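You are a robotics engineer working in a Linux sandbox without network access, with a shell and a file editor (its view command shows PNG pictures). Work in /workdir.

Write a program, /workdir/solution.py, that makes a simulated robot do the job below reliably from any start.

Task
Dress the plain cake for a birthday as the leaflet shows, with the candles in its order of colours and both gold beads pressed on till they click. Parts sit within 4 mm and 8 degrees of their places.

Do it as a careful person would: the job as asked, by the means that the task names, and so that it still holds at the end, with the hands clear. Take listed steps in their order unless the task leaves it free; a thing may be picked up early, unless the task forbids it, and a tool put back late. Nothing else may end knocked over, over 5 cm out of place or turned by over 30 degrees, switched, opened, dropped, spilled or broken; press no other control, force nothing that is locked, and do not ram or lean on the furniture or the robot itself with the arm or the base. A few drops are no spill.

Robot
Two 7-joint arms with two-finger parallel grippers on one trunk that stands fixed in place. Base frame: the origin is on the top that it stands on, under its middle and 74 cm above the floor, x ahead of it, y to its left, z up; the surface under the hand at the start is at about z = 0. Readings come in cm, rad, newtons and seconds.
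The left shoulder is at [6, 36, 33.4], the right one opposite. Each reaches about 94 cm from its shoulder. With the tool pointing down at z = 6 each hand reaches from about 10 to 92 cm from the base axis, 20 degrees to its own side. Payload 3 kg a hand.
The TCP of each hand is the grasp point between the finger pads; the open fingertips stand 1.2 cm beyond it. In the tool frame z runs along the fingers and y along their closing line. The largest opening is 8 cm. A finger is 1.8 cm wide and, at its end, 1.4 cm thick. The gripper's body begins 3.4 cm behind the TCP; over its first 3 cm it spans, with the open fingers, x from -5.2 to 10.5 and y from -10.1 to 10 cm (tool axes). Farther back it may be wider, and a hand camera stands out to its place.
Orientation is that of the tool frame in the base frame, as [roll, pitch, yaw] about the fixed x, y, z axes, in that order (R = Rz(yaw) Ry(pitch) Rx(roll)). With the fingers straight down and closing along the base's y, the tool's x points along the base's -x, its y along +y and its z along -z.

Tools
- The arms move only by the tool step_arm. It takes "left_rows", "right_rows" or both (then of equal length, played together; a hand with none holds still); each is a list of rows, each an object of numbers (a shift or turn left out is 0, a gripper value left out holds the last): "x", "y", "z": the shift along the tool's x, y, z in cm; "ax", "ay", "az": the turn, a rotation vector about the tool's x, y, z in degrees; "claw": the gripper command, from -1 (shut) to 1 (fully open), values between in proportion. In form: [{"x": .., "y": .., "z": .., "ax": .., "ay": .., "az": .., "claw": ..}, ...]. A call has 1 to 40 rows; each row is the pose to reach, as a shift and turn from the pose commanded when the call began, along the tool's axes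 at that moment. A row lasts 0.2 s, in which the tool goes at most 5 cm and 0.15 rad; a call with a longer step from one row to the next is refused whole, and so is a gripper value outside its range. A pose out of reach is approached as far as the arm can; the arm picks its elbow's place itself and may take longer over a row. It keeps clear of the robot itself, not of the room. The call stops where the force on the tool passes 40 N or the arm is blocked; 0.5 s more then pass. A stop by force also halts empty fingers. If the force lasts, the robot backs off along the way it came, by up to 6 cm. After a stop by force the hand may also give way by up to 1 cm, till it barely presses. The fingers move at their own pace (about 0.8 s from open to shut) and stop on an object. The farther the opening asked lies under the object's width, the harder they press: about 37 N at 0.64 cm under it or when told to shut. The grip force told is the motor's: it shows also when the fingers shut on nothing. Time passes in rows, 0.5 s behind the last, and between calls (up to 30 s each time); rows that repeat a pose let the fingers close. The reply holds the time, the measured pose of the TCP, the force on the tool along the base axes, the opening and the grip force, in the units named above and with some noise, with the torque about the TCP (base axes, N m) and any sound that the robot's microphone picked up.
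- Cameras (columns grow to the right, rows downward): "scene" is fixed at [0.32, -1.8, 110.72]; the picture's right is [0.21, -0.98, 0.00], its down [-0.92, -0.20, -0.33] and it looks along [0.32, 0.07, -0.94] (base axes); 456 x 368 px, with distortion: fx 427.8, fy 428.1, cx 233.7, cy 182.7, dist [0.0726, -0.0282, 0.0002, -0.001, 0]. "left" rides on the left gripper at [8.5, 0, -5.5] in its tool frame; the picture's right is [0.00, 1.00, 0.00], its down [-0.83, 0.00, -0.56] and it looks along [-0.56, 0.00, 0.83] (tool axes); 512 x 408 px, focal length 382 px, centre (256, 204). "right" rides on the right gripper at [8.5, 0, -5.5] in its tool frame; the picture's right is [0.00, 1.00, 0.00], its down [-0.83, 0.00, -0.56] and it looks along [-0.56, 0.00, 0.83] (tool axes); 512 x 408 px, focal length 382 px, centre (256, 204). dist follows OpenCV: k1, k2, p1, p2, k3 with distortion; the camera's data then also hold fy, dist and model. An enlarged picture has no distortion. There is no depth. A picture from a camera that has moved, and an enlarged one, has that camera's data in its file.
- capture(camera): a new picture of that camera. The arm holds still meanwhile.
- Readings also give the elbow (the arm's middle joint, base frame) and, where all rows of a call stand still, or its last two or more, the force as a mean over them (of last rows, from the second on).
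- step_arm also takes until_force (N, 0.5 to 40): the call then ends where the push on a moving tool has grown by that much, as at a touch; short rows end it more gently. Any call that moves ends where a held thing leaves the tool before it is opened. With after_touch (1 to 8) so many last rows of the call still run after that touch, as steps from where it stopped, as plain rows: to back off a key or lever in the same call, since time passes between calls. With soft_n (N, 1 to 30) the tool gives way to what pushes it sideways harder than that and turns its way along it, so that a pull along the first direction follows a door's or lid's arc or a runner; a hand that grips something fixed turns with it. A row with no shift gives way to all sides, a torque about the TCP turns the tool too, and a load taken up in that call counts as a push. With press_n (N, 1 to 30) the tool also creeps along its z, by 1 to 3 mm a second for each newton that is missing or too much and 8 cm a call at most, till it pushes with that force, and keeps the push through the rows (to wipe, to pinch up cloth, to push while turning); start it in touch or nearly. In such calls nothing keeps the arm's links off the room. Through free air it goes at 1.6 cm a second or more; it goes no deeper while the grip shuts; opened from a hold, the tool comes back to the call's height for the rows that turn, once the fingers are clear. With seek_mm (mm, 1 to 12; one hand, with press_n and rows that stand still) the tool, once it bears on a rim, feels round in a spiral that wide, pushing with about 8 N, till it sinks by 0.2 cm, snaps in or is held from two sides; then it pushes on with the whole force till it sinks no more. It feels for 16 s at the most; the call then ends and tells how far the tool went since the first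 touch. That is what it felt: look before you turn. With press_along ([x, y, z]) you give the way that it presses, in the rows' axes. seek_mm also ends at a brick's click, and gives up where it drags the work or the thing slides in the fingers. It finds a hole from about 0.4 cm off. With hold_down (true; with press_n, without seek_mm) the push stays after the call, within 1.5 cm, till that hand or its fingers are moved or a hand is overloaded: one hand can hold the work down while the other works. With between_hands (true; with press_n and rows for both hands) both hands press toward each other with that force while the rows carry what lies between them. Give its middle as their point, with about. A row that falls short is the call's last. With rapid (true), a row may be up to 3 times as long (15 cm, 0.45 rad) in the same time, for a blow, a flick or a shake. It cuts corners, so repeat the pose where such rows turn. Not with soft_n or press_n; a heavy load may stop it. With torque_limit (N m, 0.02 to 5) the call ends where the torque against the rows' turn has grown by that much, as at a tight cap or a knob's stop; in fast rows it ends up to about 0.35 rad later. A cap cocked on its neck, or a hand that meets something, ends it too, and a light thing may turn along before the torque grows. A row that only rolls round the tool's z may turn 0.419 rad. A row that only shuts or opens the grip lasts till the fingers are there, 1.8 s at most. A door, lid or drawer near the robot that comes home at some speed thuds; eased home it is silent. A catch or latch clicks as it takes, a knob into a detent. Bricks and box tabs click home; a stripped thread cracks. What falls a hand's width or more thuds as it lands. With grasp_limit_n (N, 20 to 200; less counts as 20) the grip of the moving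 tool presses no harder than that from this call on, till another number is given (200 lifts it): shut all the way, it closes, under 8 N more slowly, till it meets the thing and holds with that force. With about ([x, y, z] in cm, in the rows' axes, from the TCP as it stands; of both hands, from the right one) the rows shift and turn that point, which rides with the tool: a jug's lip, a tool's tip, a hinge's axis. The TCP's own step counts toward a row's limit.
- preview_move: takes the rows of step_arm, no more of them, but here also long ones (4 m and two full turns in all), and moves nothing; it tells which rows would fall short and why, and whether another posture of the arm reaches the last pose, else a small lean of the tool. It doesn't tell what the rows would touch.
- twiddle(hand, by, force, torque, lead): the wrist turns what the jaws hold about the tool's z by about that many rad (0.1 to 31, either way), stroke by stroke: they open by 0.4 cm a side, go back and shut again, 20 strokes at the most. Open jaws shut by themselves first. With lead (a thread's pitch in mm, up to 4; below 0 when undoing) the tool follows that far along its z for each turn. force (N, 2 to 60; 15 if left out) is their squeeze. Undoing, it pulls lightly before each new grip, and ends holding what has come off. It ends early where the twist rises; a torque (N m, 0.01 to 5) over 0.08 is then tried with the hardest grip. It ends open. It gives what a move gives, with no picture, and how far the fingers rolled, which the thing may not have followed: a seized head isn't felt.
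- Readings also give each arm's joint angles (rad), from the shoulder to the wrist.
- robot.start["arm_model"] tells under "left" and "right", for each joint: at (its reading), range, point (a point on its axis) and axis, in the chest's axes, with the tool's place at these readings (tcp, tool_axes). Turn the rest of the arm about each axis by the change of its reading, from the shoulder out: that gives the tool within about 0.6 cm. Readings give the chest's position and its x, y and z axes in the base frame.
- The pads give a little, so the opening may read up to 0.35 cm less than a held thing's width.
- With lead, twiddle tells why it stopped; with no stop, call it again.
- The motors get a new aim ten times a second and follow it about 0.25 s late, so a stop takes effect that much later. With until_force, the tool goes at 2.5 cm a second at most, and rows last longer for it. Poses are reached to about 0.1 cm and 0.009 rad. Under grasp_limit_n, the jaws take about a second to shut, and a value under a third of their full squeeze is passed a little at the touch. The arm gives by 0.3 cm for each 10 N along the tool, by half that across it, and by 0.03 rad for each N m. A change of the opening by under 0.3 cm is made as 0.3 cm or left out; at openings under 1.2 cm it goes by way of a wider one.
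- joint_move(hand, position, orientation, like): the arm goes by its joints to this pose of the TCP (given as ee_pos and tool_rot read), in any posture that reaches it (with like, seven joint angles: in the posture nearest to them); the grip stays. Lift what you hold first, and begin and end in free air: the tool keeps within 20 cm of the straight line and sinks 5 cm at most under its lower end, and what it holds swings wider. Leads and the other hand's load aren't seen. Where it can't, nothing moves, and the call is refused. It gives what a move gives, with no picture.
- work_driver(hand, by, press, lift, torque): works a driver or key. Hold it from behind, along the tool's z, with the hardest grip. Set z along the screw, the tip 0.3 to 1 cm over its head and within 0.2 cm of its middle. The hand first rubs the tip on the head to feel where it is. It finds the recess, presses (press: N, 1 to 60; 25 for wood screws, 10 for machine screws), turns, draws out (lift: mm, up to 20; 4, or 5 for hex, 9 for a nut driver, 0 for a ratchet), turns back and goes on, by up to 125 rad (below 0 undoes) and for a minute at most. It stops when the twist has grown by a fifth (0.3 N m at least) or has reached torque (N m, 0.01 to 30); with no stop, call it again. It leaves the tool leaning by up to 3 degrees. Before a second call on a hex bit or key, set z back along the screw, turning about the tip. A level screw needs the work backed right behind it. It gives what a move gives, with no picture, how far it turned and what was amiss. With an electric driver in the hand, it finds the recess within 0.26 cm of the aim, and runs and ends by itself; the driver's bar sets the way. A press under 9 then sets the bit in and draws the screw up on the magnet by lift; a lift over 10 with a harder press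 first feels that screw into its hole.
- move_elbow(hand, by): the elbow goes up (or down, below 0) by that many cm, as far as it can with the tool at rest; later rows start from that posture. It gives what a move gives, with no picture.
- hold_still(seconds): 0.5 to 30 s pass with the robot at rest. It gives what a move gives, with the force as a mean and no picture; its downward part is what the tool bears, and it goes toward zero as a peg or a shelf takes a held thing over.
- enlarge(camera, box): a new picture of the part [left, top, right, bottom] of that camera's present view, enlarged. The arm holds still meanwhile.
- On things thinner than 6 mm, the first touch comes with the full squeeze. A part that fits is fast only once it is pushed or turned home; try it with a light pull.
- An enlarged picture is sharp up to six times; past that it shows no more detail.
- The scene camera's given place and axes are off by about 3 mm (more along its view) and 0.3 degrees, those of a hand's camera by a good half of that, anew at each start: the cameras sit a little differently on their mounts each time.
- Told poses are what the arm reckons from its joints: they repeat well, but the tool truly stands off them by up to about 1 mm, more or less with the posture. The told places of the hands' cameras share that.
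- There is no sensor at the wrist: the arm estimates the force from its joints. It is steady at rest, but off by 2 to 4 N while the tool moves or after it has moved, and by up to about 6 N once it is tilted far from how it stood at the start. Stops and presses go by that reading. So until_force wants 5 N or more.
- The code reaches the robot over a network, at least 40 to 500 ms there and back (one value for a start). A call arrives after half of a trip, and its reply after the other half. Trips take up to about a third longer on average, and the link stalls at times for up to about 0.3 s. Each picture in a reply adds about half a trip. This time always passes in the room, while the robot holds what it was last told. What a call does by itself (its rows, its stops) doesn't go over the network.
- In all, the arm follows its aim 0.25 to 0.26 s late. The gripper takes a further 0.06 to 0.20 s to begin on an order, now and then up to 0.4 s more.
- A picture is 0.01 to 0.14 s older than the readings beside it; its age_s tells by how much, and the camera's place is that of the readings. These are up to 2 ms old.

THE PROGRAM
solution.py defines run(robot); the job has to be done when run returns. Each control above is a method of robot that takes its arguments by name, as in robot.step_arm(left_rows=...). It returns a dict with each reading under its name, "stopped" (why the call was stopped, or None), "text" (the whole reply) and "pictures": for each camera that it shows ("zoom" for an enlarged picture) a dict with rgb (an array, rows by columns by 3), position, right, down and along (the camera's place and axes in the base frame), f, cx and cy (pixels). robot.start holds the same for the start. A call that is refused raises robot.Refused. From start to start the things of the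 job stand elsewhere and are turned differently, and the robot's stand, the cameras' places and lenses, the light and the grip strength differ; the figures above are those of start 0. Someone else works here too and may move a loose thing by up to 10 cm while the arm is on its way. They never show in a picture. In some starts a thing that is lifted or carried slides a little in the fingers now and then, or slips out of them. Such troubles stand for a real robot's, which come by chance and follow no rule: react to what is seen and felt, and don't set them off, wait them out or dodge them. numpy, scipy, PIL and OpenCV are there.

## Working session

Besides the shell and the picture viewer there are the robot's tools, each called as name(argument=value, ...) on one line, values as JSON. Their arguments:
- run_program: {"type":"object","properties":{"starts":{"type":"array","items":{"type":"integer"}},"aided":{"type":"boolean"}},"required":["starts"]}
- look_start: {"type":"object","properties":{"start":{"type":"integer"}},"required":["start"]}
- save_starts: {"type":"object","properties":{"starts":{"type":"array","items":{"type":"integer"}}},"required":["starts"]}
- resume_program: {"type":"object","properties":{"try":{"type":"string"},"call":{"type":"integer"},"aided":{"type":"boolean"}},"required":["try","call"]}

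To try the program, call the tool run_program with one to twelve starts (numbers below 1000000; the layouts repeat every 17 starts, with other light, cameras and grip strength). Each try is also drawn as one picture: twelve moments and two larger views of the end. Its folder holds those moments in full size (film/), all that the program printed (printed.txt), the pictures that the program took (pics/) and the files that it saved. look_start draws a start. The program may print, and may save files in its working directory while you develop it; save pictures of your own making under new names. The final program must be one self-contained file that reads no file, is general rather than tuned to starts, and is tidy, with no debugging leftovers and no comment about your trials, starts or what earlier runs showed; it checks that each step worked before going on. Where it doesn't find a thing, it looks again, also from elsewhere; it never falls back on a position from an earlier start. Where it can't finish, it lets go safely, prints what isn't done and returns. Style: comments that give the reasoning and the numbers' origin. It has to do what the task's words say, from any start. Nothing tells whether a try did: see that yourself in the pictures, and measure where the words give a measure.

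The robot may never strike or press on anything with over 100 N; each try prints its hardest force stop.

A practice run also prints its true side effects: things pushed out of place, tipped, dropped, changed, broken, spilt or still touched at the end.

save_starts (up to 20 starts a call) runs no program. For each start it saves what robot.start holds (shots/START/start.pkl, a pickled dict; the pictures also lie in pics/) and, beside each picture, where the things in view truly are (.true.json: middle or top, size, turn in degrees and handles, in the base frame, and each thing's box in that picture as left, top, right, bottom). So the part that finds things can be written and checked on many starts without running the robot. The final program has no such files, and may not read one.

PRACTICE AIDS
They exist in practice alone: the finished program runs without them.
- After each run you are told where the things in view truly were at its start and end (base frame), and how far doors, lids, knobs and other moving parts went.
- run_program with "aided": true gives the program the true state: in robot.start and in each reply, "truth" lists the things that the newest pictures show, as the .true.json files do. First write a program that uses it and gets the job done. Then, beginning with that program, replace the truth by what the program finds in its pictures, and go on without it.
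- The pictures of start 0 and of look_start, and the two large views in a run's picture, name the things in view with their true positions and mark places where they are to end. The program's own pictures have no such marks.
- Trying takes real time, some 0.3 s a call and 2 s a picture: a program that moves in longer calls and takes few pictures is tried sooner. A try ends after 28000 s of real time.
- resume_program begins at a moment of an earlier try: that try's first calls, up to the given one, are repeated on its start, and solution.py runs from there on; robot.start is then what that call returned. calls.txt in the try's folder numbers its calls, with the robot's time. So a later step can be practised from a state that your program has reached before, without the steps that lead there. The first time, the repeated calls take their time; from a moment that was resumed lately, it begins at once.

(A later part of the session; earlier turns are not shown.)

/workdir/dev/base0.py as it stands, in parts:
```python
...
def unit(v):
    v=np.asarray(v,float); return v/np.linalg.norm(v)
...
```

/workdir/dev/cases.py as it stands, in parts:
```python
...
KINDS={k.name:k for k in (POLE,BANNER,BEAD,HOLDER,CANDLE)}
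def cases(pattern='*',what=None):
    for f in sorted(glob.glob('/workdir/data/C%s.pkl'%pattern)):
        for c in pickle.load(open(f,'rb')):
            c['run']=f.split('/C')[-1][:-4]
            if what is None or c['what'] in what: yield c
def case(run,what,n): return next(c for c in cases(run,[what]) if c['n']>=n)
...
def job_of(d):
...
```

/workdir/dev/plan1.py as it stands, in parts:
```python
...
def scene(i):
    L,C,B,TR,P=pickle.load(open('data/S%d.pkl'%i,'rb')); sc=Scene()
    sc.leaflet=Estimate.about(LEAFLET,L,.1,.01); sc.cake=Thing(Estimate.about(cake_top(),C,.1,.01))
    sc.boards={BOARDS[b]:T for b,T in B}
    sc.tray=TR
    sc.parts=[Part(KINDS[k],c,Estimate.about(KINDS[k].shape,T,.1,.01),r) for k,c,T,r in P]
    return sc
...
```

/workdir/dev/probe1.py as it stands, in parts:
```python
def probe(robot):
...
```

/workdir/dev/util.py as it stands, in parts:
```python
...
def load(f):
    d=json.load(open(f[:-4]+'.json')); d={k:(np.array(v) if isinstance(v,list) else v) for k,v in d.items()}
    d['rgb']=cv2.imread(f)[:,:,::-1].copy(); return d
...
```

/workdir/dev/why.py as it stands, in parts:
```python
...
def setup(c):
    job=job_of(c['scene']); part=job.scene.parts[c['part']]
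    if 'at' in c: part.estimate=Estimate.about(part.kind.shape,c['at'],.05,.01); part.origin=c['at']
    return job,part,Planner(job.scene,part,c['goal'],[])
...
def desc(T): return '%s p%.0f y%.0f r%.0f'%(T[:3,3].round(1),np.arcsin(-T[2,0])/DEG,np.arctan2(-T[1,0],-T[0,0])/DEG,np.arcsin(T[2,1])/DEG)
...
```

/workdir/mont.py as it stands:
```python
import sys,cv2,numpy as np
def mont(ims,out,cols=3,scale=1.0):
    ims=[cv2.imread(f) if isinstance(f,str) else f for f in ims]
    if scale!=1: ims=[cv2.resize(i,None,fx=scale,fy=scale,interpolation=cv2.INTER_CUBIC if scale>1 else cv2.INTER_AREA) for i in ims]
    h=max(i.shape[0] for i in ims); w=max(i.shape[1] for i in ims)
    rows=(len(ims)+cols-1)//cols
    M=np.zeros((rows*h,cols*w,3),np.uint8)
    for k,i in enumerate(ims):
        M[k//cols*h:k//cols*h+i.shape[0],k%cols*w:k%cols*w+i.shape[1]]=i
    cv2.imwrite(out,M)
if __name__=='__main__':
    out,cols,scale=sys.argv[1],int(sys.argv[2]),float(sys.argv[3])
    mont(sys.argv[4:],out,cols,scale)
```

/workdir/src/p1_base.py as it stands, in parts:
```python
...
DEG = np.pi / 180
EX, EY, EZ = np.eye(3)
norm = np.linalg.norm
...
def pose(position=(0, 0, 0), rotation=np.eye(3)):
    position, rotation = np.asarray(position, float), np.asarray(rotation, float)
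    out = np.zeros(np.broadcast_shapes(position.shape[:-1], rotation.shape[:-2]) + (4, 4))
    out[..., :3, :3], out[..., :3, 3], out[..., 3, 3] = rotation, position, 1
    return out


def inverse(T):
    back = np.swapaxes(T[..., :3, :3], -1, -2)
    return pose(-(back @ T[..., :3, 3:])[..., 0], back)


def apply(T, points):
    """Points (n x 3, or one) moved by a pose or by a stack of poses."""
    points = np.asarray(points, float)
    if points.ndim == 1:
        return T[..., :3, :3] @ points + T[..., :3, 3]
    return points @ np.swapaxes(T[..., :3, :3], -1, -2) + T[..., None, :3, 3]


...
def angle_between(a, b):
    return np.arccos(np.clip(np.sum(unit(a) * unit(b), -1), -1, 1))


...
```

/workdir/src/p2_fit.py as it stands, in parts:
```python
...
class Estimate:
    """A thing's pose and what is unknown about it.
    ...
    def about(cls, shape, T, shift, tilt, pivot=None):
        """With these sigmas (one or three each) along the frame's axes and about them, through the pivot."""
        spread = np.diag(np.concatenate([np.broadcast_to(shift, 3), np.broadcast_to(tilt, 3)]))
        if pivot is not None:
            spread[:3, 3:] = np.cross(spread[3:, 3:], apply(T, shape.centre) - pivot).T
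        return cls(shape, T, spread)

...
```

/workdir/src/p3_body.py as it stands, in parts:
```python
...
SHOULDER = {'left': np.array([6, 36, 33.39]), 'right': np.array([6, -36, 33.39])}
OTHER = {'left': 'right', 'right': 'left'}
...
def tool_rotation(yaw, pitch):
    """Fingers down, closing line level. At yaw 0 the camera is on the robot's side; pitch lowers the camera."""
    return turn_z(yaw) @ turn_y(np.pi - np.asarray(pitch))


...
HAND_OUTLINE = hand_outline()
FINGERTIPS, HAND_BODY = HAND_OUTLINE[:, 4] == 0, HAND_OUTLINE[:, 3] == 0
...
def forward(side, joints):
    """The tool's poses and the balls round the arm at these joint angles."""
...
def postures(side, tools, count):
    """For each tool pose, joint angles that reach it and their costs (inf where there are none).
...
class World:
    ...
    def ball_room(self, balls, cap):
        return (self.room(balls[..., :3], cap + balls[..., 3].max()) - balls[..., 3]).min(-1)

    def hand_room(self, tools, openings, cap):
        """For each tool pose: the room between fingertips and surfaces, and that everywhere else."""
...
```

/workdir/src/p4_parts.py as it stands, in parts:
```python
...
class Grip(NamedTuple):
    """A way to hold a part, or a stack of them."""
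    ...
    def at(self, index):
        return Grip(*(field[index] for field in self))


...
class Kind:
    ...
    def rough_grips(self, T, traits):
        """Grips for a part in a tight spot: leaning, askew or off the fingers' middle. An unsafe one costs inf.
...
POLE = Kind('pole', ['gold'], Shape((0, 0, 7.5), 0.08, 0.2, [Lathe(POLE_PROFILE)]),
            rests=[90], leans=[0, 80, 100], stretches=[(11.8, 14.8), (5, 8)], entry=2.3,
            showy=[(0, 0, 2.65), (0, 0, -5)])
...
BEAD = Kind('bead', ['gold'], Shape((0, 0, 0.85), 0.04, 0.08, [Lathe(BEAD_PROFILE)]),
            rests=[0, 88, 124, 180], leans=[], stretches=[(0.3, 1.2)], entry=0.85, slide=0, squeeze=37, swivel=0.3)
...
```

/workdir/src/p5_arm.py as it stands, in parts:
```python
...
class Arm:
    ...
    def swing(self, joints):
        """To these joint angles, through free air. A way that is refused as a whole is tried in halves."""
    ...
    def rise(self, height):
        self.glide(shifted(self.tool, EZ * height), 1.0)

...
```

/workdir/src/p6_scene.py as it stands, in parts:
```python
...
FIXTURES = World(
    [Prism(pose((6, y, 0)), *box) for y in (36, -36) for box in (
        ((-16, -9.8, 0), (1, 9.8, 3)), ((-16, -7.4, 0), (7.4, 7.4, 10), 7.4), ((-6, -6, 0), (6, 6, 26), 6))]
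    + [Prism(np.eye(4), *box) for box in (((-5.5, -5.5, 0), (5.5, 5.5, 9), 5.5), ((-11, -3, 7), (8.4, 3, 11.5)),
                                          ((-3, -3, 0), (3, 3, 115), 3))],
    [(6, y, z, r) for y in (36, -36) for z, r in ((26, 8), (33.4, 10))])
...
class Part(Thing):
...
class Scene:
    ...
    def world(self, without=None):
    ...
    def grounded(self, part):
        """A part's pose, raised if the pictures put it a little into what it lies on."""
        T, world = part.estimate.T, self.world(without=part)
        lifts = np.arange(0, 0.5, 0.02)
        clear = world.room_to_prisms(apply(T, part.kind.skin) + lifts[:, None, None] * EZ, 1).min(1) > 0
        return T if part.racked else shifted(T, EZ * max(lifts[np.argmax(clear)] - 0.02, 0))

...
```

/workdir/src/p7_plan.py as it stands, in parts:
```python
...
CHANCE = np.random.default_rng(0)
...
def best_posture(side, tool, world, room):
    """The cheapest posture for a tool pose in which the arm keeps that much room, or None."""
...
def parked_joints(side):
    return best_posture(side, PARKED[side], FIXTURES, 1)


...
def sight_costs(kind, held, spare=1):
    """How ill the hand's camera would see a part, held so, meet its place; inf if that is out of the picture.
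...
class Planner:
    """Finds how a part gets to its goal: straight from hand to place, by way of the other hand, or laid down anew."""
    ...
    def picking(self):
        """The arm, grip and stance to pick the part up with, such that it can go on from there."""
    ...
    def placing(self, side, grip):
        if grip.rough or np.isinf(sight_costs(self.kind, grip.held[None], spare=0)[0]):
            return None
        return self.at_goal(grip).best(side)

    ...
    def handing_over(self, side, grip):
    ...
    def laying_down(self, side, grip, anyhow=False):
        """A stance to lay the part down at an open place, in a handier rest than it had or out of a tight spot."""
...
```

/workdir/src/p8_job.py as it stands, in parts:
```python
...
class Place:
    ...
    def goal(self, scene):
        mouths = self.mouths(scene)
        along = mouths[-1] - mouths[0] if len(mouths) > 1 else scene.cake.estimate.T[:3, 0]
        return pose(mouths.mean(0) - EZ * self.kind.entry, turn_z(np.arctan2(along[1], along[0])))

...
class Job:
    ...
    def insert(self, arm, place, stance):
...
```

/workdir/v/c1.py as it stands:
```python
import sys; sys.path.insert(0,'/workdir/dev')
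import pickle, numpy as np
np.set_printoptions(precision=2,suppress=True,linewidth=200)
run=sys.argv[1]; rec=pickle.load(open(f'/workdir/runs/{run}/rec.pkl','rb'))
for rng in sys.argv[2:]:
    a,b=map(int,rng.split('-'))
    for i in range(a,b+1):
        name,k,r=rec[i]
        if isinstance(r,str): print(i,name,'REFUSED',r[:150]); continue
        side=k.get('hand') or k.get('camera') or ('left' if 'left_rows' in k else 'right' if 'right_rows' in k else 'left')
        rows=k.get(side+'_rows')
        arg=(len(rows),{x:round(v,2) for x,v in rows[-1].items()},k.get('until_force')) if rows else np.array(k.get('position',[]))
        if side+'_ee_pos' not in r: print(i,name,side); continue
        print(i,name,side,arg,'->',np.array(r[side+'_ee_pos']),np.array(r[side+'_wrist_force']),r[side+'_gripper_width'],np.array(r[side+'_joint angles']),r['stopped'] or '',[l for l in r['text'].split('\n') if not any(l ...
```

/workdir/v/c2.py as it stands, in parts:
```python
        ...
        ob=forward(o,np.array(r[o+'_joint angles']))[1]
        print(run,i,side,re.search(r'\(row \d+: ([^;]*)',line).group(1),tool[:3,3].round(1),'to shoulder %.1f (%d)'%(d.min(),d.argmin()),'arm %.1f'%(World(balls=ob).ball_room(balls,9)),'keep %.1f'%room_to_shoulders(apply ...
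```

```bash
cd /workdir; cat > v/c5.py <<'E'
import sys; sys.path.insert(0,'/workdir/dev')
from lib import *
np.set_printoptions(precision=1,suppress=True,linewidth=200)
rows=pickle.load(open('/workdir/data/poses.pkl','rb')); ok=[]; seen=set()
for run,i,name,side,why,q,qo in rows:
    o=OTHER[side]; tool,b=forward(side,q); w=(b[6,:3]+b[7,:3])/2
    m=np.array([1,-1,1]) if o=='left' else np.ones(3)
    pts=np.array([w,b[8,:3],apply(tool,-EZ*10.3)]); d=norm(pts-SHOULDER[o],axis=1); mast=np.hypot(*b[3:,:2].T).min()
    if why=='the other arm' or (why and run=='036_start4'):
        key=(run,why,*np.round(d/1.5))
        if key not in seen: print(run,i,why,d,'w',(w-SHOULDER[o])*m,'axis',unit(b[7,:3]-b[6,:3])*m,'mast %.1f'%mast)
        seen.add(key)
    elif not why: ok.append((*d,mast,name=='step_arm',*((w-SHOULDER[o])*m),*(unit(b[7,:3]-b[6,:3])*m)))
ok=np.array(ok); ok=ok[ok[:,4]==1]
for c in range(4): print(c); print(ok[np.argsort(ok[:,c])[:24:4]])
rec=pickle.load(open('/workdir/runs/036_start4/rec.pkl','rb')); print(np.round(rec[0][2]['arm_model']['right']['range'],2).tolist())
E
python3 v/c5.py
```

```text
032_start14 369 the other arm [28.2 21.2 30.8] w [ 9.9 26.4  1.2] axis [-0.9  0.3 -0.2] mast 13.8
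032_start14 385 the other arm [29.1 21.4 30.1] w [ 9.3 27.4  3.2] axis [-0.9  0.4 -0.3] mast 12.8
032_start16 225 the other arm [32.7 25.9 24.4] w [11.2 29.7  8. ] axis [-1.  -0.1 -0.1] mast 14.0
032_start2 369 the other arm [35.3 31.2 25.8] w [13.6 27.6 17.3] axis [1.  0.2 0.1] mast 16.7
032_start2 376 the other arm [33.3 27.9 24.6] w [13.1 28.7 10.7] axis [1.  0.2 0. ] mast 16.4
032_start4 435 the other arm [33.7 26.5 24. ] w [12.6 31.   3.9] axis [ 1.  -0.  -0.1] mast 14.5
032_start4 933 the other arm [29.9 22.7 19.4] w [10.6 27.2  6.4] axis [-1.   0.2  0.1] mast 14.1
032_start4 1049 the other arm [27.7 19.5 22.9] w [ 8.2 26.1 -4.1] axis [-1.   0.   0.1] mast 13.5
032_start9 184 the other arm [28.2 20.4 28.5] w [ 8.8 26.6 -3.8] axis [-0.9  0.5 -0.3] mast 12.8
032_start9 341 the other arm [25.1 18.5 26.1] w [16.1 19.3 -0.8] axis [ 1.  -0.2  0.2] mast 22.0
036_start4 257 the other arm [26.8 25.1 23.3] w [ 5.1 26.1 -3.2] axis [-0.4 -0.7  0.5] mast 13.2
036_start4 297 the other arm [26.9 25.7 23.2] w [ 4.6 26.4 -2.3] axis [-0.3 -0.8  0.5] mast 12.6
036_start4 1495 the robot's body [28.2 25.3 23.9] w [ 5.7 27.1 -5.7] axis [-0.6 -0.6  0.6] mast 15.0
036_start4 1510 the robot's body [27.1 25.5 23.6] w [ 4.  26.5 -3.8] axis [-0.4 -0.7  0.5] mast 12.9
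036_start4 1566 the robot's body [26.5 24.3 23.8] w [ 4.6 25.6 -5.2] axis [-0.5 -0.7  0.5] mast 13.2
036_start9 181 the other arm [28.2 20.3 28.4] w [ 8.9 26.5 -3.6] axis [-0.9  0.4 -0.3] mast 12.8
0
[[ 22.8  18.6  27.4  25.6   1.   20.9   6.4  -6.8   0.9  -0.2   0.5]
 [ 23.2  20.1  27.2  25.6   1.   21.4   7.7  -4.7   0.9  -0.1   0.3]
 [ 23.3  22.4  25.3  28.3   1.   22.2   6.4  -2.8   1.    0.   -0. ]
 [ 24.1  19.7  29.3  25.6   1.   20.9   6.3 -10.2   0.9  -0.2   0.5]
 [ 24.3  20.9  29.2  25.8   1.   21.6   7.7  -8.1   0.9  -0.1   0.3]
 [ 24.7  20.3  30.2  25.5   1.   20.9   6.3 -11.6   0.9  -0.2   0.5]]
1
[[ 22.9  18.5  27.3  25.8   1.   20.9   6.5  -6.7   0.9  -0.2   0.5]
 [ 27.7  19.5  22.9  13.5   1.    8.2  26.1  -4.1  -1.    0.    0.1]
 [ 25.9  19.7  23.3  17.2   1.   14.7  20.5   6.    1.    0.    0.2]
 [ 28.5  20.1  24.8  13.6   1.    8.6  26.2  -7.1  -1.    0.    0. ]
 [ 24.7  20.3  30.2  25.5   1.   20.9   6.3 -11.6   0.9  -0.2   0.5]
 [ 27.3  20.6  28.8  26.4   1.   19.9  16.3  -9.2   0.9  -0.3   0.2]]
2
[[28.6 20.6 19.6 15.9  1.  12.2 25.8  1.5 -0.8  0.6 -0.1]
 [27.8 22.9 21.1 13.3  1.   4.8 26.8 -5.8 -0.8 -0.4  0.4]
 [27.4 24.9 22.7 12.6  1.   5.  26.8 -2.  -0.5 -0.7  0.5]
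 [27.1 25.3 22.9 13.1  1.   5.3 26.5 -2.  -0.4 -0.7  0.5]
 [27.5 25.8 23.  13.5  1.   5.4 26.9 -2.  -0.4 -0.7  0.5]
 [26.9 25.4 23.  11.8  1.   4.2 26.5 -1.9 -0.4 -0.8  0.5]]
3
[[ 47.4  49.7  54.5   8.8   1.    7.4  45.7 -10.1   0.3  -1.    0.1]
 [ 50.1  49.8  55.    9.1   1.    7.1  48.2 -11.6   0.1  -1.   -0.1]
 [ 40.   31.9  33.6  10.1   1.    7.8  39.3   0.6  -0.8   0.5  -0.3]
 [ 47.9  49.8  54.6  10.3   1.    7.5  46.3  -9.9   0.2  -1.    0.1]
 [ 42.9  35.9  37.1  10.4   1.    8.1  42.2   0.9   0.9   0.4  -0. ]
 [ 48.7  40.2  40.6  10.7   1.    7.3  48.1   1.9  -0.9   0.3  -0.3]]
[[-2.86, 2.86], [-1.73, 1.73], [-2.86, 2.86], [0.1, 3.04], [-2.86, 2.86], [-0.58, 3.12], [-3.65, 2.08]]
```

```bash
cd /workdir; ls -t dev | head -20; python3 - <<'E'
import pickle
d=pickle.load(open('/workdir/data/selfD.pkl','rb')); print(type(d),len(d)); print(str(d[0] if isinstance(d,(list,tuple)) else list(d)[:5])[:600])
E
for r in 033_start4 034_start13 035_start13; do echo $r; ls runs/$r; sed -n '/^def probe/,$p' runs/$r/solution.py | head -40 | cut -c1-200; done
```

```text
why.py
cases.py
gather.py
state.py
exam.py
replay.py
candle.py
fing5.py
fing4.py
refs.py
calib.py
views.py
fits.py
hooks.py
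pic.py
probe2.py
probe3.py
scene1.py
dbg.py
plan1.py
<class 'list'> 216
(array([[ 6.42787610e-01,  1.22464680e-16,  7.66044443e-01,
         1.02000000e+01],
       [ 7.87187789e-17, -1.00000000e+00,  9.38133875e-17,
        -2.52000000e+01],
       [ 7.66044443e-01,  0.00000000e+00, -6.42787610e-01,
         1.50000000e+00],
       [ 0.00000000e+00,  0.00000000e+00,  0.00000000e+00,
         1.00000000e+00]]), 0)
033_start4
calls.txt
film.png
log.txt
printed.txt
rec.pkl
solution.py
def probe(robot):
    job=Job(robot); out=[]
    for arm in job.arms.values(): arm.rise(14)
    for s in ('right','left'):
        arm=job.arms[s]
        job.travel(arm,best_posture(s,pose((22,-17,24),tool_rotation(0,-0.2)),FIXTURES,1))
        for place in ((10.2,-25.2,1.5),(17,-32,1.5))[:1+(s=='right')]:
            for yaw in range(-180,180,20):
                for pitch in (-50,-35,-20,-5,10,25):
                    T=pose(place,tool_rotation(yaw*DEG,pitch*DEG))
                    if FIXTURES.hand_room(T[None],2.8,3).min()<-1.0 or FIXTURES.hand_room(T[None],2.8,3)[0,0]<=0: continue
                    r=robot.preview_move(**{s+'_rows':rows_to(arm,T)})
                    out.append((s,place,yaw,pitch,r['text']))
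    _pickle.dump(out,open('probe.pkl','wb'))
034_start13
calls.txt
film.png
log.txt
printed.txt
rec.pkl
solution.py
def probe(robot):
    job=Job(robot); out=[]
    for arm in job.arms.values(): arm.rise(14)
    for s in ('right','left'):
        arm=job.arms[s]
        job.travel(arm,best_posture(s,pose((30,-10,24),tool_rotation(0,-0.2)),FIXTURES,1))
        for place in ((10.2,-25.2,1.5),(17,-32,1.5))[:1+(s=='right')]:
            for yaw in range(-180,180,20):
                for pitch in (-50,-35,-20,-5,10,25):
                    T=pose(place,tool_rotation(yaw*DEG,pitch*DEG))
                    if FIXTURES.hand_room(T[None],2.8,3).min()<-1.0 or FIXTURES.hand_room(T[None],2.8,3)[0,0]<=0: continue
                    r=robot.preview_move(**{s+'_rows':rows_to(arm,T)})
                    out.append((s,place,yaw,pitch,r['text']))
    _pickle.dump(out,open('probe.pkl','wb'))
035_start13
calls.txt
film.png
log.txt
printed.txt
probe.pkl
rec.pkl
solution.py
def probe(robot):
    job=Job(robot); out=[]; rng=np.random.default_rng(int(abs(robot.start['left_ee_pos'][0])*100))
    for arm in job.arms.values(): arm.rise(14)
    for arm in job.arms.values(): arm.swing(parked_joints(arm.side))
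    for s in ('right','left'):
        arm=job.arms[s]
        arm.swing(best_posture(s,pose((30,-10,30),tool_rotation(0,-0.2)),FIXTURES,1)); n=0
        while n<220:
            mast=n%4==3
            c=np.array((0,0,0) if mast else (6,-36,0))
            place=c+direction(rng.uniform(-90,90)*DEG if mast else rng.uniform(-30 if s=='right' else 30,110)*DEG,np.pi/2)*rng.uniform(10.5,22)+EZ*rng.choice([1.7,1.7,rng.uniform(2,25)])
            T=pose(place,tool_rotation(rng.uniform(-180,180)*DEG,rng.uniform(-55,35)*DEG))
            rm=FIXTURES.hand_room(T[None],2.8,6)[:,0]
            if not 0<rm[1]<4 or rm[0]<=0 or best_posture(s,T,FIXTURES+parked_body(OTHER[s]),0.5) is None: continue
            r=robot.preview_move(**{s+'_rows':rows_to(arm,T)}); n+=1
            out.append((s,mast,T,r['text']))
        arm.swing(parked_joints(s))
    _pickle.dump(out,open('probe.pkl','wb'))
```

```bash
cd /workdir; python3 - <<'E'
import pickle,re,collections
d=pickle.load(open('/workdir/runs/035_start13/probe.pkl','rb'))
c=collections.Counter(re.sub(r'[-\d.]+','#',t)[:420] for *_,t in d)
for t,n in c.most_common(9): print(n,repr(t))
E
sed -n '/^def rows_to/,/^def probe/p' runs/035_start13/solution.py; cat build.py
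```

```text
198 'every row is in reach'
52 "left hand would fall short: row # (row #: the arm would meet the robot's body; short by # cm and # rad; no clear posture reaches the last pose from here; it does with the tool turned by [#, #, #] rad about the base axes)"
29 'right hand would fall short: row # (row #: joint # at its end (# is at the shoulder); short by # cm and # rad; another posture of the arm reaches the last pose)'
24 "right hand would fall short: row # (row #: the arm would meet the robot's body; short by # cm and # rad; another posture of the arm reaches the last pose)"
20 "left hand would fall short: row # (row #: the arm would meet the robot's body; short by # cm and # rad; another posture of the arm reaches the last pose)"
19 'right hand would fall short: row # (row #: joint # at its end (# is at the shoulder); short by # cm and # rad; no clear posture reaches the last pose from here; it does with the tool turned by [#, #, #] rad about the base axes)'
16 'right hand would fall short: row # (row #: joint #, # at its end (# is at the shoulder); short by # cm and # rad; no clear posture reaches the last pose from here; it does with the tool turned by [#, #, #] rad about the base axes)'
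15 'right hand would fall short: row # (row #: joint #, # at its end (# is at the shoulder); short by # cm and # rad; another posture of the arm reaches the last pose)'
14 "right hand would fall short: row # (row #: the arm would meet the robot's body; short by # cm and # rad; no clear posture reaches the last pose from here; it does with the tool turned by [#, #, #] rad about the base axes)"
def rows_to(arm,target,n=2):
    change = inverse(arm.tool) @ target
    move = np.concatenate([change[:3, 3], Rotation.from_matrix(change[:3, :3]).as_rotvec() / DEG])
    return [dict(zip(('x', 'y', 'z', 'ax', 'ay', 'az'), (move * i / n).tolist())) for i in range(1, n + 1)]
def probe(robot):
import sys,glob
s=''.join(open(f).read() for f in sorted(glob.glob('/workdir/src/p*.py')))
if 'dev' in sys.argv: s+='\n\n'+open('/workdir/dev/hooks.py').read()
for a in sys.argv[1:]:
    if a.endswith('.py'): s+='\n\n'+open(a).read()
compile(s,'solution.py','exec')
open('/workdir/solution.py','w').write(s); print(s.count('\n'),'lines')
```

```bash
cd /workdir; cat > v/g5.py <<'E'
import sys; sys.path.insert(0,'/workdir/dev')
from why import *
import lib
c=case('032_start4','picking',994)
job,part,pl=setup(c); T=job.scene.grounded(part)
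G=Planner.picking.__globals__; k0=G['room_to_shoulders']; G['room_to_shoulders']=lambda p:k0(p)+3
tools=[];ops=[];held=[]
for it in range(10):
    g=BEAD.rough_grips(T,CHANCE.uniform(-1,1,(30000,7))); g=g.at(np.isfinite(g.cost)); t=T@inverse(g.held)
    ok=pl.world.hand_room(t,g.opening,1).min(0)>0.1
    tools+=list(t[ok]); ops+=list(g.opening[ok]); held+=list(g.held[ok])
tools=np.array(tools); keep=k0(apply(tools,HAND_OUTLINE[HAND_BODY,:3])).min(1); print(len(tools),np.histogram(keep,np.arange(-3,2,.5))[0])
pit=np.arcsin(-tools[:,2,0])/DEG; yaw=np.arctan2(-tools[:,1,0],-tools[:,0,0])/DEG
cells={}
for i in np.argsort(-keep): cells.setdefault((round(pit[i]/8),round(yaw[i]/15),round(held[i][1,3]/2)),i)
ids=list(cells.values()); print(len(ids),collections.Counter((int(np.sign(pit[i])),int(round(yaw[i]/45)*45)) for i in ids))
pickle.dump([(tools[i],ops[i],keep[i],held[i]) for i in ids],open('/workdir/data/cand4.pkl','wb'))
open('/workdir/v/probe.py','w').write('CAND='+repr([tools[i].round(4).tolist() for i in ids])+'''
def rows_to(arm,target,n=2):
    change = inverse(arm.tool) @ target
    move = np.concatenate([change[:3, 3], Rotation.from_matrix(change[:3, :3]).as_rotvec() / DEG])
    return [dict(zip(('x', 'y', 'z', 'ax', 'ay', 'az'), (move * i / n).tolist())) for i in range(1, n + 1)]
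def probe(robot):
    job=Job(robot); out=[]
    for arm in job.arms.values(): arm.rise(14)
    for arm in job.arms.values(): arm.swing(parked_joints(arm.side))
    for tag,s,idle in (('R','right',None),('L0','left',None),('L1','left',np.array([0.8,-0.55,-1.1,2.25,-0.5,1.5,0.3]))):
        arm=job.arms[s]
        if idle is not None: job.arms['right'].swing(idle); print(job.arms['right'].joints,job.arms['right'].tool[:3,3])
        arm.swing(best_posture(s,pose((26,-14,30),tool_rotation(-2 if s=='left' else -1.5,0.3)),FIXTURES,1))
        for i,T in enumerate(CAND):
            out.append((tag,i,robot.preview_move(**{s+'_rows':rows_to(arm,np.array(T))})['text']))
        arm.swing(parked_joints(s))
    _pickle.dump(out,open('probe.pkl','wb'))
''')
print(forward('right',np.array([0.8,-0.55,-1.1,2.25,-0.5,1.5,0.3]))[0])
E
python3 v/g5.py
```

```text
751 [ 62 266 201 138  71  12   1   0   0]
77 Counter({(1, -135): 26, (1, -90): 18, (-1, 45): 18, (-1, 90): 10, (-1, 0): 4, (1, -180): 1})
[[ -0.9    0.32  -0.28  42.87]
 [  0.33   0.94   0.03 -55.76]
 [  0.28  -0.07  -0.96  33.16]
 [  0.     0.     0.     1.  ]]
```

```bash
cd /workdir; python3 build.py dev v/probe.py; cp solution.py v/probe_solution.py
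```

```text
2558 lines
```

run_program(starts=[13], aided=true)

```text
start 13: the program ran to its end; ended at 58 s after 242 calls; force stops 0; side effects: none; picture: runs/037_start13/film.png
truly, at the start (base frame, cm): iced plain cake middle [35.7, -0.8, 3.8], turned -90.0 degrees; banner pole middle [43.1, -26.0, 8.4], turned -102.0 degrees; banner pole middle [41.1, -35.8, 8.4], turned -102.0 degrees; birthday banner middle [36.8, -30.2, 2.3], turned -90.0 degrees; birthday cake leaflet middle [61.1, -1.3, 13.3], turned -90.0 degrees; candle board middle [34.7, 26.0, 1.6], turned -87.0 degrees; banner board middle [35.3, -29.5, 1.6], turned -102.0 degrees
truly, at the end (base frame, cm): iced plain cake middle [35.7, -0.8, 3.8], turned -90.0 degrees; banner pole middle [43.1, -26.0, 8.4], turned -102.0 degrees; banner pole middle [41.1, -35.8, 8.4], turned -102.0 degrees; birthday banner middle [36.8, -30.2, 2.3], turned -90.0 degrees; checked tea towel middle [35.7, 52.4, 2.2], its own corners [[27.4, 59.6, 0.5], [27.4, 46.3, 0.5], [43.0, 45.6, 4.0], [40.0, 59.6, 0.6]], 21% lying open; small blue tray middle [35.5, 52.5, 2.0], turned -90.0 degrees; banner board middle [35.3, -29.5, 1.6], turned -102.0 degrees
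[ 0.74 -0.5  -1.06  2.25 -0.46  1.48  0.26] [ 42.88 -55.78  33.22]
```

```bash
cd /workdir; python3 build.py dev; cat > v/g6.py <<'E'
import sys; sys.path.insert(0,'/workdir/dev')
from why import *
cand=pickle.load(open('/workdir/data/cand4.pkl','rb')); out=pickle.load(open('/workdir/runs/037_start13/probe.pkl','rb'))
R={}
for tag,i,t in out: R.setdefault(i,{})[tag]='OK ' if 'every row' in t else 'alt' if 'another posture' in t else ' . '
c=case('032_start4','picking',994); job,part,pl=setup(c)
for i in sorted(R,key=lambda i:-cand[i][2]):
    T,o,k,h=cand[i]
    if k>-.3 or set(R[i].values())!={' . '}:
        q,cost=postures('left',T,150); q=q[np.isfinite(cost)]
        print(desc(T),'keep %.1f off %.1f'%(k,h[1,3]),*R[i].values(),'left room %.1f'%(pl.world.ball_room(forward('left',q)[1],5).max() if len(q) else -9),np.isfinite(postures('right',T,150)[1]).sum())
E
python3 v/g6.py
```

```text
2539 lines
[  9.3 -23.5   1.7] p34 y-139 r0 keep 0.3 off 2.0 alt OK  OK  left room 1.2 0
[ 10.4 -24.9   1.8] p35 y-109 r-3 keep -0.0 off 0.1  .   .  OK  left room 2.0 0
[ 11.7 -24.7   1.6] p33 y-89 r1 keep -0.2 off -1.5  .   .   .  left room -1.6 0
[ 10.8 -25.1   1.7] p34 y-113 r-1 keep -0.3 off -0.4  .   .   .  left room 2.1 0
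```

```bash
cd /workdir; L(){ sed 's/  */ /g' runs/$1/log.txt | awk -v a=$2 -v b=$3 '$1>=a && $1<=b' | grep -v -e go_look -e examine | cut -c1-170; }; echo 14; L 036_start14 92 122; grep -n "right pole" runs/036_start14/log.txt | sed 's/  */ /g' | cut -c1-150; echo 10; L 036_start10 100 132; echo 7;  L 036_start7 670 690; echo 2; L 036_start2 448 480
```

```text
14
 93 133 26 follow pole True d [-0.01 0.01 -0.08] [30.26 5.8 12.66] t0 s0.80 e9.3 err [-0.04 -0. -0.04] t0
 93 133 26 sits -> ('left pole', True, '[30.26 5.8 12.66] t0 s0.80 e9.3', array([-0.01, 0.01, -0.08]), 'err [-0.04 -0. -0.04] t0')
 93 133 26 fill ===== right pole
 93 133 26 pick pole
 93 133 27 picking -> right [ 42.2 -34.4 13.8] p20 y161 held [ 4.55 0. 12.2 ] a20 rise [0. 0. 2.5]
 97 140 27 follow pole True d [-0.18 0.03 0.01] [ 42.07 -34.41 8.27] t1 s0.81 e10.2 err [-0.13 0.09 -0.13] t0
 99 143 27 follow pole True d [-0. -0.01 0.01] [ 42.07 -34.42 8.28] t1 s0.80 e12.6 err [-0.13 0.08 -0.12] t0
 101 147 27 shut_on -> 0.61 of 0.60
 104 151 27 insert right [31.5 -6.2 18.3] p20 y-174
 108 157 28 see_load -> True s0.75 d[ 1.02 -0.03 2.09] a0.2 err [ 0.12 -0.01 0.16] t1
 108 157 28 follow cake True d [-0.03 -0.01 -0.01] [27.32 -0.59 7.53] t0 s0.70 e11.7 
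 110 160 28 TROUBLE in insert the right hand needs a new plan
 116 170 29 STOPPED step_arm stopped in row 6 (right hand): the force on the tool changed by as much as was asked; the commanded pose now lies on the row's line, as far a
 118 175 29 fill ===== holder 3
 118 175 29 pick holder
 118 175 29 study holder [24.41 14.91 2.41] t2 s0.74 e5.6
48: 93 133 26 fill ===== right pole
272: 493 783 74 fill ===== right pole
319: 580 932 91 fill ===== bead on the right pole
337: 636 1006 94 sits -> ('bead on the right pole', True, '[31.43 -5.99 20.18] t1 s0.74 e2.3', array([-0.07, 0.12, -0.06]), 'err [ 0.03 0.11 -0.02] t0
343: 641 1016 94 sits -> ('right pole', True, '[31.78 -6.06 12.6 ] t2 s0.73 e3.7', array([ 0.25, 0.06, -0.14]), 'err [ 0.38 0.04 -0.1 ] t0')
349: 641 1016 95 sits -> ('bead on the right pole', True, '[31.59 -6.06 20.07] t0 s0.86 e2.7', array([ 0.03, -0.01, -0.03]), 'err [ 0.19 0.04 -0.13] t
10
 101 136 31 shut_on -> 0.59 of 0.60
 104 140 31 insert right [36. -8.5 18.4] p20 y133
 108 145 32 see_load -> True s0.64 d[-0.25 -0.01 0.03] a2.1 err [-0.3 0.3 -0.11] t1
 108 145 32 follow cake True d [-0.01 0.01 -0.02] [32.08 -2.74 7.54] t0 s0.70 e13.8 
 111 148 32 see_load -> True s0.66 d[-0.25 -0.01 0.01] a1.9 err [-0.33 0.27 -0.09] t1
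 111 148 33 follow cake True d [-0. 0.01 -0. ] [32.08 -2.74 7.53] t0 s0.68 e12.4 
 113 150 33 see_load -> True s0.67 d[-0.26 -0.01 0.01] a1.9 err [-0.27 0.27 -0.07] t1
 113 150 33 follow cake True d [ 0.01 -0. -0.01] [32.08 -2.74 7.52] t0 s0.68 e12.5 
 116 156 33 STOPPED step_arm stopped in row 5 (right hand): the force on the tool changed by as much as was asked; the commanded pose now lies on the row's line, as far a
 116 156 33 push_home -> (np.False_, array([0.02, 0.08, 1.46]), array([-0.5, -0.5, 1.4]))
 118 159 33 TROUBLE in insert it did not go in
 119 160 33 insert right [36. -8.5 18.2] p18 y-147
 123 165 34 see_load -> True s0.57 d[-0.25 -0.01 0.01] a1.7 err [-0.44 -0.17 -0.54] t1
 123 165 34 follow cake True d [-0.02 -0.02 0.01] [32.07 -2.76 7.53] t0 s0.70 e10.4 
 126 168 35 see_load -> True s0.58 d[-0.25 -0.01 0.01] a1.6 err [-0.39 -0.16 -0.52] t1
 126 168 35 follow cake True d [ 0.01 0.01 -0.01] [32.08 -2.75 7.52] t0 s0.69 e8.9 
 128 170 35 see_load -> True s0.59 d[-0.25 -0.01 0.01] a1.5 err [-0.34 -0.22 -0.54] t1
 128 170 35 follow cake True d [ 0.01 0.01 -0.01] [32.08 -2.74 7.51] t0 s0.68 e8.5 
 131 177 35 push_home -> (np.True_, array([-0.04, -0.03, 0.09]), array([-1.7, -1. , 0.1]))
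7
 672 1113 106 see_load -> True s0.82 d[-0.01 0.01 -0.02] a0.4 err [ 0.11 -0.09 0.03] t0
 672 1113 106 follow holder True d [ 0.03 -0.02 0. ] [34.84 1.78 7.32] t0 s0.68 e4.2 err [ 0.04 -0.02 0.02] t0
 675 1117 106 see_load -> True s0.80 d[-0.01 0.01 -0.03] a0.7 err [ 0.09 -0.05 0.08] t1
 677 1123 106 push_home -> (np.True_, array([ 0.01, -0. , 0.01]), array([2.5, 1.1, 0.3]))
 681 1128 106 follow candle False d [0. 0. 0.] [34.84 1.78 11.47] t0 s0.00 e0.0 err [ 0.04 -0.02 0.07] t0
 681 1128 106 sits -> ('purple candle', False, '[34.84 1.78 11.47] t0 s0.00 e0.0', array([0., 0., 0.]), 'err [ 0.04 -0.02 0.07] t0')
 681 1128 106 TROUBLE in insert it is not seen to sit right
 681 1128 106 pick candle
 681 1128 106 study candle [34.84 1.78 11.47] t0 s0.00 e0.0
 690 1144 108 study -> [34.9 1.76 11.13] t3 s0.75 e5.2 err [ 0.1 -0.04 -0.27] t0
 690 1144 108 inspect 
2
 450 752 93 insert right [30.2 -5.4 10.1] p0 y19
 454 762 93 see_load -> True s0.60 d[-0.03 -0.01 -0.01] a0.1 err [ 0. -0.04 -0.04] t0
 454 762 93 follow cake True d [-0.02 0.05 -0.04] [35.23 -1.65 7.53] t0 s0.84 e12.2 
 457 766 94 see_load -> True s0.60 d[-0.04 -0.01 -0.01] a0.2 err [ 0.01 -0.11 -0.04] t0
 457 766 94 follow cake True d [ 0.01 -0. -0.01] [35.23 -1.66 7.51] t0 s0.82 e9.7 
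 459 772 94 push_home -> (np.True_, array([-0.02, 0. , 0.6 ]), array([ 1.8, 1.5, -0.1]))
 463 777 94 follow holder False d [0. 0. 0.] [30.24 -5.33 7.26] t0 s0.00 e0.0 err [ 0.04 -0.03 -0.04] t0
 463 777 94 sits -> ('holder 4', False, '[30.24 -5.33 7.26] t0 s0.00 e0.0', array([0., 0., 0.]), 'err [ 0.04 -0.03 -0.04] t0')
 463 777 94 TROUBLE in insert it is not seen to sit right
 463 777 94 pick holder
 463 777 94 study holder [30.24 -5.33 7.26] t0 s0.00 e0.0
 473 792 95 study -> [29.99 -5.22 7.48] t1 s0.81 e9.6 err [-0.21 0.08 0.18] t0
 473 792 95 fill ===== holder 1
 473 792 95 pick holder
 473 792 95 study holder [42.15 38.07 2.54] t1 s0.84 e7.7
 480 804 96 study -> [42.11 38.02 2.54] t1 s0.83 e13.1 err [-0.09 -0.08 -0.16] t0
 480 804 97 picking -> left [42.4 38.1 4.7] p20 y-165 held [1.15 0. 3.89] a20 rise [0. 0. 3.5]
```

```bash
cd /workdir; L(){ sed 's/  */ /g' runs/$1/log.txt | awk -v a=$2 -v b=$3 '$1>=a && $1<=b' | grep -v -e go_look -e examine | cut -c1-170; }; L 036_start14 493 530; python3 v/c1.py 036_start14 109-118 | cut -c1-200; sed -n '/^class Thing/,/^class Scene/p' src/p6_scene.py
```

```text
 493 783 73 follow holder True d [ 0.1 0.08 -0.07] [26.35 -6.58 7.21] t0 s0.52 e1.6 err [ 0.05 0.02 -0.09] t0
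 493 783 74 sits -> ('holder 5', True, '[26.35 -6.58 7.21] t0 s0.52 e1.6', array([ 0.1 , 0.08, -0.07]), 'err [ 0.05 0.02 -0.09] t0')
 493 783 74 fill ===== right pole
 493 783 74 pick pole
 493 783 74 study pole [31.83 -6.04 12.36] t0 s0.75 e8.2
 499 799 77 study -> [31.46 -5.99 12.95] t0 s0.78 e12.6 err [-0.04 0.21 0.25] t0
 499 799 77 fill ===== banner
 499 799 77 pick banner
 499 799 77 study banner [ 36.92 -40.55 1.52] t2 s0.76 e50.0
 505 815 82 study -> [ 36.89 -40.57 2.25] t1 s0.69 e97.2 err [-0.01 0.03 -0.05] t0
 505 815 82 picking -> right [ 36.9 -40.6 3.5] p1 y89 held [-0. 0. 2.8] a0 rise [ 2.47 -0.36 2.5 ]
 509 822 83 follow banner True d [0.05 0.1 0.02] [ 36.94 -40.47 2.27] t1 s0.71 e20.9 err [ 0.04 0.13 -0.03] t0
 511 824 83 follow banner True d [ 0.03 -0.01 0.05] [ 36.97 -40.48 2.32] t0 s0.89 e46.3 err [0.07 0.12 0.02] t0
 513 828 83 shut_on -> 0.25 of 0.30
 516 832 83 insert right [30.9 -0. 19.2] p0 y95
 521 840 84 see_load -> True s0.90 d[-0.06 -0.01 -0.07] a0.7 err [-0.02 0.15 0.05] t0
 521 840 84 follow pole True d [ 0.01 0.03 -0. ] [30.24 5.84 12.75] t1 s0.86 e12.1 err [-0.06 0.04 0.05] t0
 521 840 84 follow pole True d [ 0.02 0.03 -0. ] [31.56 -6.09 12.74] t0 s0.80 e5.4 err [0.06 0.11 0.04] t0
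 523 845 84 see_load -> True s0.91 d[-0.06 -0.01 -0.1 ] a0.9 err [0.07 0.17 0.04] t1
 523 845 84 follow pole True d [-0.01 -0.01 0. ] [30.23 5.83 12.75] t0 s0.82 e11.5 err [-0.07 0.03 0.05] t0
 523 845 85 follow pole True d [-0.02 -0.04 0.02] [31.54 -6.13 12.76] t0 s0.81 e5.7 err [0.04 0.07 0.06] t0
 526 850 85 see_load -> True s0.90 d[-0.06 -0.01 -0.12] a1.0 err [0.06 0.13 0.1 ] t0
 528 852 86 see_load -> True s0.90 d[-0.05 -0.01 -0.13] a1.0 err [0.04 0.07 0.09] t1
 530 860 86 push_home -> (np.True_, array([-0.05, -0. , 0.37]), array([ 0.9, 1. , -0.9]))
109 step_arm right (2, {'x': -0.02, 'y': 0.0, 'z': -0.07, 'ax': 0.0, 'ay': 0.0, 'az': 0.0}, None) -> [31.47 -6.13 22.62] [ 0.   3.  -2.7] 0.5 [ 0.27 -0.17  0.51  2.5   0.32  1.1  -2.69]  ["right joint
110 step_arm right (2, {'x': -0.61, 'y': 0.01, 'z': -1.67, 'ax': 0.0, 'ay': 0.0, 'az': 0.0}, None) -> [31.5  -6.12 24.36] [-1.6  3.5 -2.4] 0.5 [ 0.27 -0.21  0.5   2.48  0.33  1.16 -2.69]  ["right join
111 hold_still left [] -> [29.98 52.18 40.  ] [ 0.4 -1.8  0.6] 7.99 [-0.46 -0.63 -0.07  2.44 -0.11  1.67 -0.19]  []
112 hold_still left [] -> [29.98 52.18 40.  ] [ 0.4 -1.9  0.7] 7.99 [-0.46 -0.63 -0.07  2.44 -0.11  1.67 -0.19]  []
113 hold_still left [] -> [29.98 52.18 40.  ] [ 0.4 -1.8  0.7] 7.99 [-0.46 -0.63 -0.07  2.44 -0.11  1.67 -0.19]  []
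114 hold_still left [] -> [29.98 52.18 40.  ] [ 0.4 -1.8  0.7] 7.99 [-0.46 -0.63 -0.07  2.44 -0.11  1.67 -0.19]  []
115 hold_still left [] -> [29.98 52.18 40.  ] [ 0.4 -1.9  0.7] 7.99 [-0.46 -0.63 -0.07  2.44 -0.11  1.67 -0.19]  []
116 step_arm right (18, {'x': 5.73, 'y': -0.09, 'z': 15.84, 'ax': 0.0, 'ay': 0.0, 'az': 0.0}, 6) -> [31.47 -6.07 20.19] [ 0.3  2.5 -1.6] 0.54 [ 0.27 -0.12  0.51  2.52  0.31  1.03 -2.68] stopped in row
117 step_arm right (2, {'claw': -0.57}, None) -> [31.48 -6.07 20.19] [ 0.5  2.4 -1.7] 1.73 [ 0.27 -0.12  0.51  2.52  0.31  1.03 -2.68]  ["right joints allow a turn about the tool's z of: [5.236, -0.87
118 step_arm right (11, {'x': -3.4, 'y': 0.05, 'z': -9.4, 'ax': 0.0, 'ay': 0.0, 'az': 0.0}, None) -> [31.46 -6.13 30.15] [ 0.1  1.2 -1.6] 1.73 [ 0.29 -0.3   0.46  2.4   0.33  1.32 -2.68]  ["right join
class Thing:
    """Something whose pose is followed from picture to picture. sway tells about which axes it can turn."""

    def __init__(self, estimate, sway=np.ones(3)):
        self.estimate, self.sway, self.eye = estimate, sway, np.zeros(3)

    def follow(self, view, screens, stray=None):
        """Updates the pose from a new view and tells whether the thing is there.

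        The arm's own error changes with its posture, by up to a millimetre, so a view from elsewhere loosens what is
        known. stray holds the (shift, tilt) sigmas of a second guess, for a thing that has been nudged.
        """
        drift = 0.01 + 0.06 * min(norm(view.eye - self.eye) / 20, 1)
        guesses = [self.estimate.loosened(drift, drift * 3 * DEG * self.sway).favoured(0.5)]
        guesses += [self.estimate.loosened(stray[0], stray[1] * self.sway).favoured(0)] if stray else []
        fit = best_fits(guesses, view, 2, screens)[0]
        if fit.support < 0.4:
            return False
        self.estimate, self.eye = fit, view.eye
        return True


class Part(Thing):
    def __init__(self, kind, colour, estimate, racked=False):
        super().__init__(estimate)
        self.kind, self.colour, self.racked = kind, colour, racked
        self.place, self.failures, self.clicked = None, 0, False
        self.origin, self.crowded = estimate.T, True     # where it was picked up, and whether that was a tight spot

    def balls(self):
        return moved_balls(self.estimate.T, self.kind.balls)


class Scene:
```

```bash
cd /workdir; cat dev/cases.py | cut -c1-220; cat > v/h1.py <<'E'
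import sys; sys.path.insert(0,'/workdir/dev')
from why import *
for c in cases('03*',['advance']):
    if 'pole' not in c['place'] or 'bead' in c['place'] or c['n']>130 or c['place']!='right pole': continue
    job=job_of(c['scene']); arm=next(a for a in job.arms.values() if a.part); place=next(p for p in job.places if p.name==c['place'])
    out=[]
    for far in (0,1,2.3):
        held=arm.held.T@pose(-EZ*far); grip=arm.grip._replace(held=held); pl=Planner(job.scene,arm.part,place.goal(job.scene),[])
        out.append('%s %s %s %s'%('s%.1f'%sight_costs(POLE,held[None],0)[0],'P' if pl.placing(arm.side,grip) else '-','H' if far>2 and pl.handing_over(arm.side,grip) else '-','L' if far>2 and pl.laying_down(arm.side,grip,True) else '-'))
    print(c['run'],c['n'],arm.held.T[:3,3],'a%.0f'%(angle_between(arm.held.T[:3,2],-EZ)/DEG),out,len(pl.open_places))
E
python3 v/h1.py
```

```text
from lib import *
import glob,types
KINDS={k.name:k for k in (POLE,BANNER,BEAD,HOLDER,CANDLE)}
def cases(pattern='*',what=None):
    for f in sorted(glob.glob('/workdir/data/C%s.pkl'%pattern)):
        for c in pickle.load(open(f,'rb')):
            c['run']=f.split('/C')[-1][:-4]
            if what is None or c['what'] in what: yield c
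def case(run,what,n): return next(c for c in cases(run,[what]) if c['n']>=n)
def shape_of(k):
    if isinstance(k,int): return BOARDS[k].shape
    if isinstance(k,str): return globals()[k].shape if k.lower() in KINDS else globals()[k]
    return Shape((0,0,-5),1,1,[Block(*b) for b in k])
def screens_of(l): return [(shape_of(k),T) for k,T in l]
def view_of(v): return View(cv2.imread(v['file'])[:,:,::-1].copy(),v['camera'],v['f'],v['middle'],screens_of(v['screens']))
def job_of(d):
    sc=Scene((0.3,-1.8,110.7)); sc.leaflet=Estimate.about(LEAFLET,d['leaflet'],.1,.01); sc.cake=Thing(Estimate.about(cake_top(),d['cake'],.05,.005),EZ); sc.tray=d['tray']
    sc.boards={BOARDS[i]:T for i,T in d['boards'].items()}; sc.barred=[b for b in d['barred'] if isinstance(b,tuple) and np.shape(b[1])==(7,)]
    job=Job.__new__(Job); job.scene=sc; job.lay_out(CANDLE_COLOURS); job.shunned=[]
    for k,c,T,r,pl,origin,crowded,failures in d['parts']:
        p=Part(KINDS[k],c,Estimate.about(KINDS[k].shape,T,.05,.01),r); p.origin,p.crowded,p.failures=origin,crowded,failures; sc.parts.append(p)
        for q in job.places:
            if q.name==pl: q.part,p.place=p,q
    return job
def nearest(truth,c): return min((t for t in truth if 'centre' in t),key=lambda t:norm(np.array(t['centre'])-c))Traceback (most recent call last):
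  File "/workdir/v/h1.py", line 5, in <module>
    job=job_of(c['scene']); arm=next(a for a in job.arms.values() if a.part); place=next(p for p in job.places if p.name==c['place'])
                                                ^^^^^^^^
AttributeError: 'Job' object has no attribute 'arms'
```

```bash
cd /workdir; cat >> dev/cases.py <<'E'

def holding(c):
    """job, side, part, grip (held as measured), place of an 'advance' case"""
    job=job_of(c['scene']); side,a=next((s,a) for s,a in c['scene']['arms'].items() if a['part']); k,col,origin,crowded=a['part']
    part=Part(KINDS[k],col,Estimate.about(KINDS[k].shape,origin,.05,.01)); part.crowded=crowded
    return job,side,part,Grip(*a['grip'])._replace(held=a['held']),next(p for p in job.places if p.name==c['place'])
E
cat > v/h1.py <<'E'
import sys; sys.path.insert(0,'/workdir/dev')
from why import *
for c in cases('03*',['advance']):
    if c['n']>115 or c['place']!='right pole': continue
    job,side,part,g0,place=holding(c); out=[]
    for far in (0,1,2.3):
        held=g0.held@pose(-EZ*far); grip=g0._replace(held=held); pl=Planner(job.scene,part,place.goal(job.scene),[])
        out.append('%s %s %s %s'%('s%.1f'%sight_costs(POLE,held[None],0)[0],'P' if pl.placing(side,grip) else '-','H' if far>2 and pl.handing_over(side,grip) else '-','L' if far>2 and pl.laying_down(side,grip,True) else '-'))
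    print(c['run'],c['n'],g0.held[:3,3],'a%.0f'%(angle_between(g0.held[:3,2],-EZ)/DEG),out,len(pl.open_places))
E
python3 v/h1.py
```

```text
030_start1 106 [ 2.31  0.   14.1 ] a10 ['s0.2 P - -', 's0.3 P - -', 's0.3 P - -'] 0
030_start3 108 [ 2.31  0.   12.8 ] a10 ['s0.2 P - -', 's0.2 P - -', 's0.3 P - L'] 3
030_start6 102 [ 2.31  0.   12.8 ] a10 ['s0.2 P - -', 's0.2 P - -', 's0.3 P - -'] 0
030_start7 110 [ 2.31  0.   14.1 ] a10 ['s0.2 P - -', 's0.3 P - -', 's0.3 P - L'] 3
030_start8 105 [ 4.55  0.   12.2 ] a20 ['s0.3 P - -', 's0.3 P - -', 'sinf - - -'] 0
032_start10 99 [ 4.55  0.   12.2 ] a20 ['s0.3 P - -', 's0.3 P - -', 'sinf - - L'] 1
032_start11 106 [ 4.55  0.   12.2 ] a20 ['s0.3 P - -', 's0.3 P - -', 'sinf - - L'] 1
032_start13 105 [ 4.55  0.   12.2 ] a20 ['s0.3 P - -', 's0.3 P - -', 'sinf - - -'] 0
032_start14 103 [ 4.55  0.   12.2 ] a20 ['s0.3 P - -', 's0.3 P - -', 'sinf - - -'] 0
032_start15 112 [ 2.31  0.   14.1 ] a10 ['s0.2 P - -', 's0.3 P - -', 's0.3 P - L'] 3
032_start16 103 [ 4.55  0.   12.2 ] a20 ['s0.3 P - -', 's0.3 P - -', 'sinf - - L'] 1
032_start2 100 [ 4.55  0.   12.2 ] a20 ['s0.3 P - -', 's0.3 P - -', 'sinf - - -'] 0
032_start4 102 [ 4.55  0.   12.2 ] a20 ['s0.3 P - -', 's0.3 P - -', 'sinf - - L'] 1
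032_start9 105 [ 4.55  0.   12.2 ] a20 ['s0.3 P - -', 's0.3 P - -', 'sinf - - L'] 1
```

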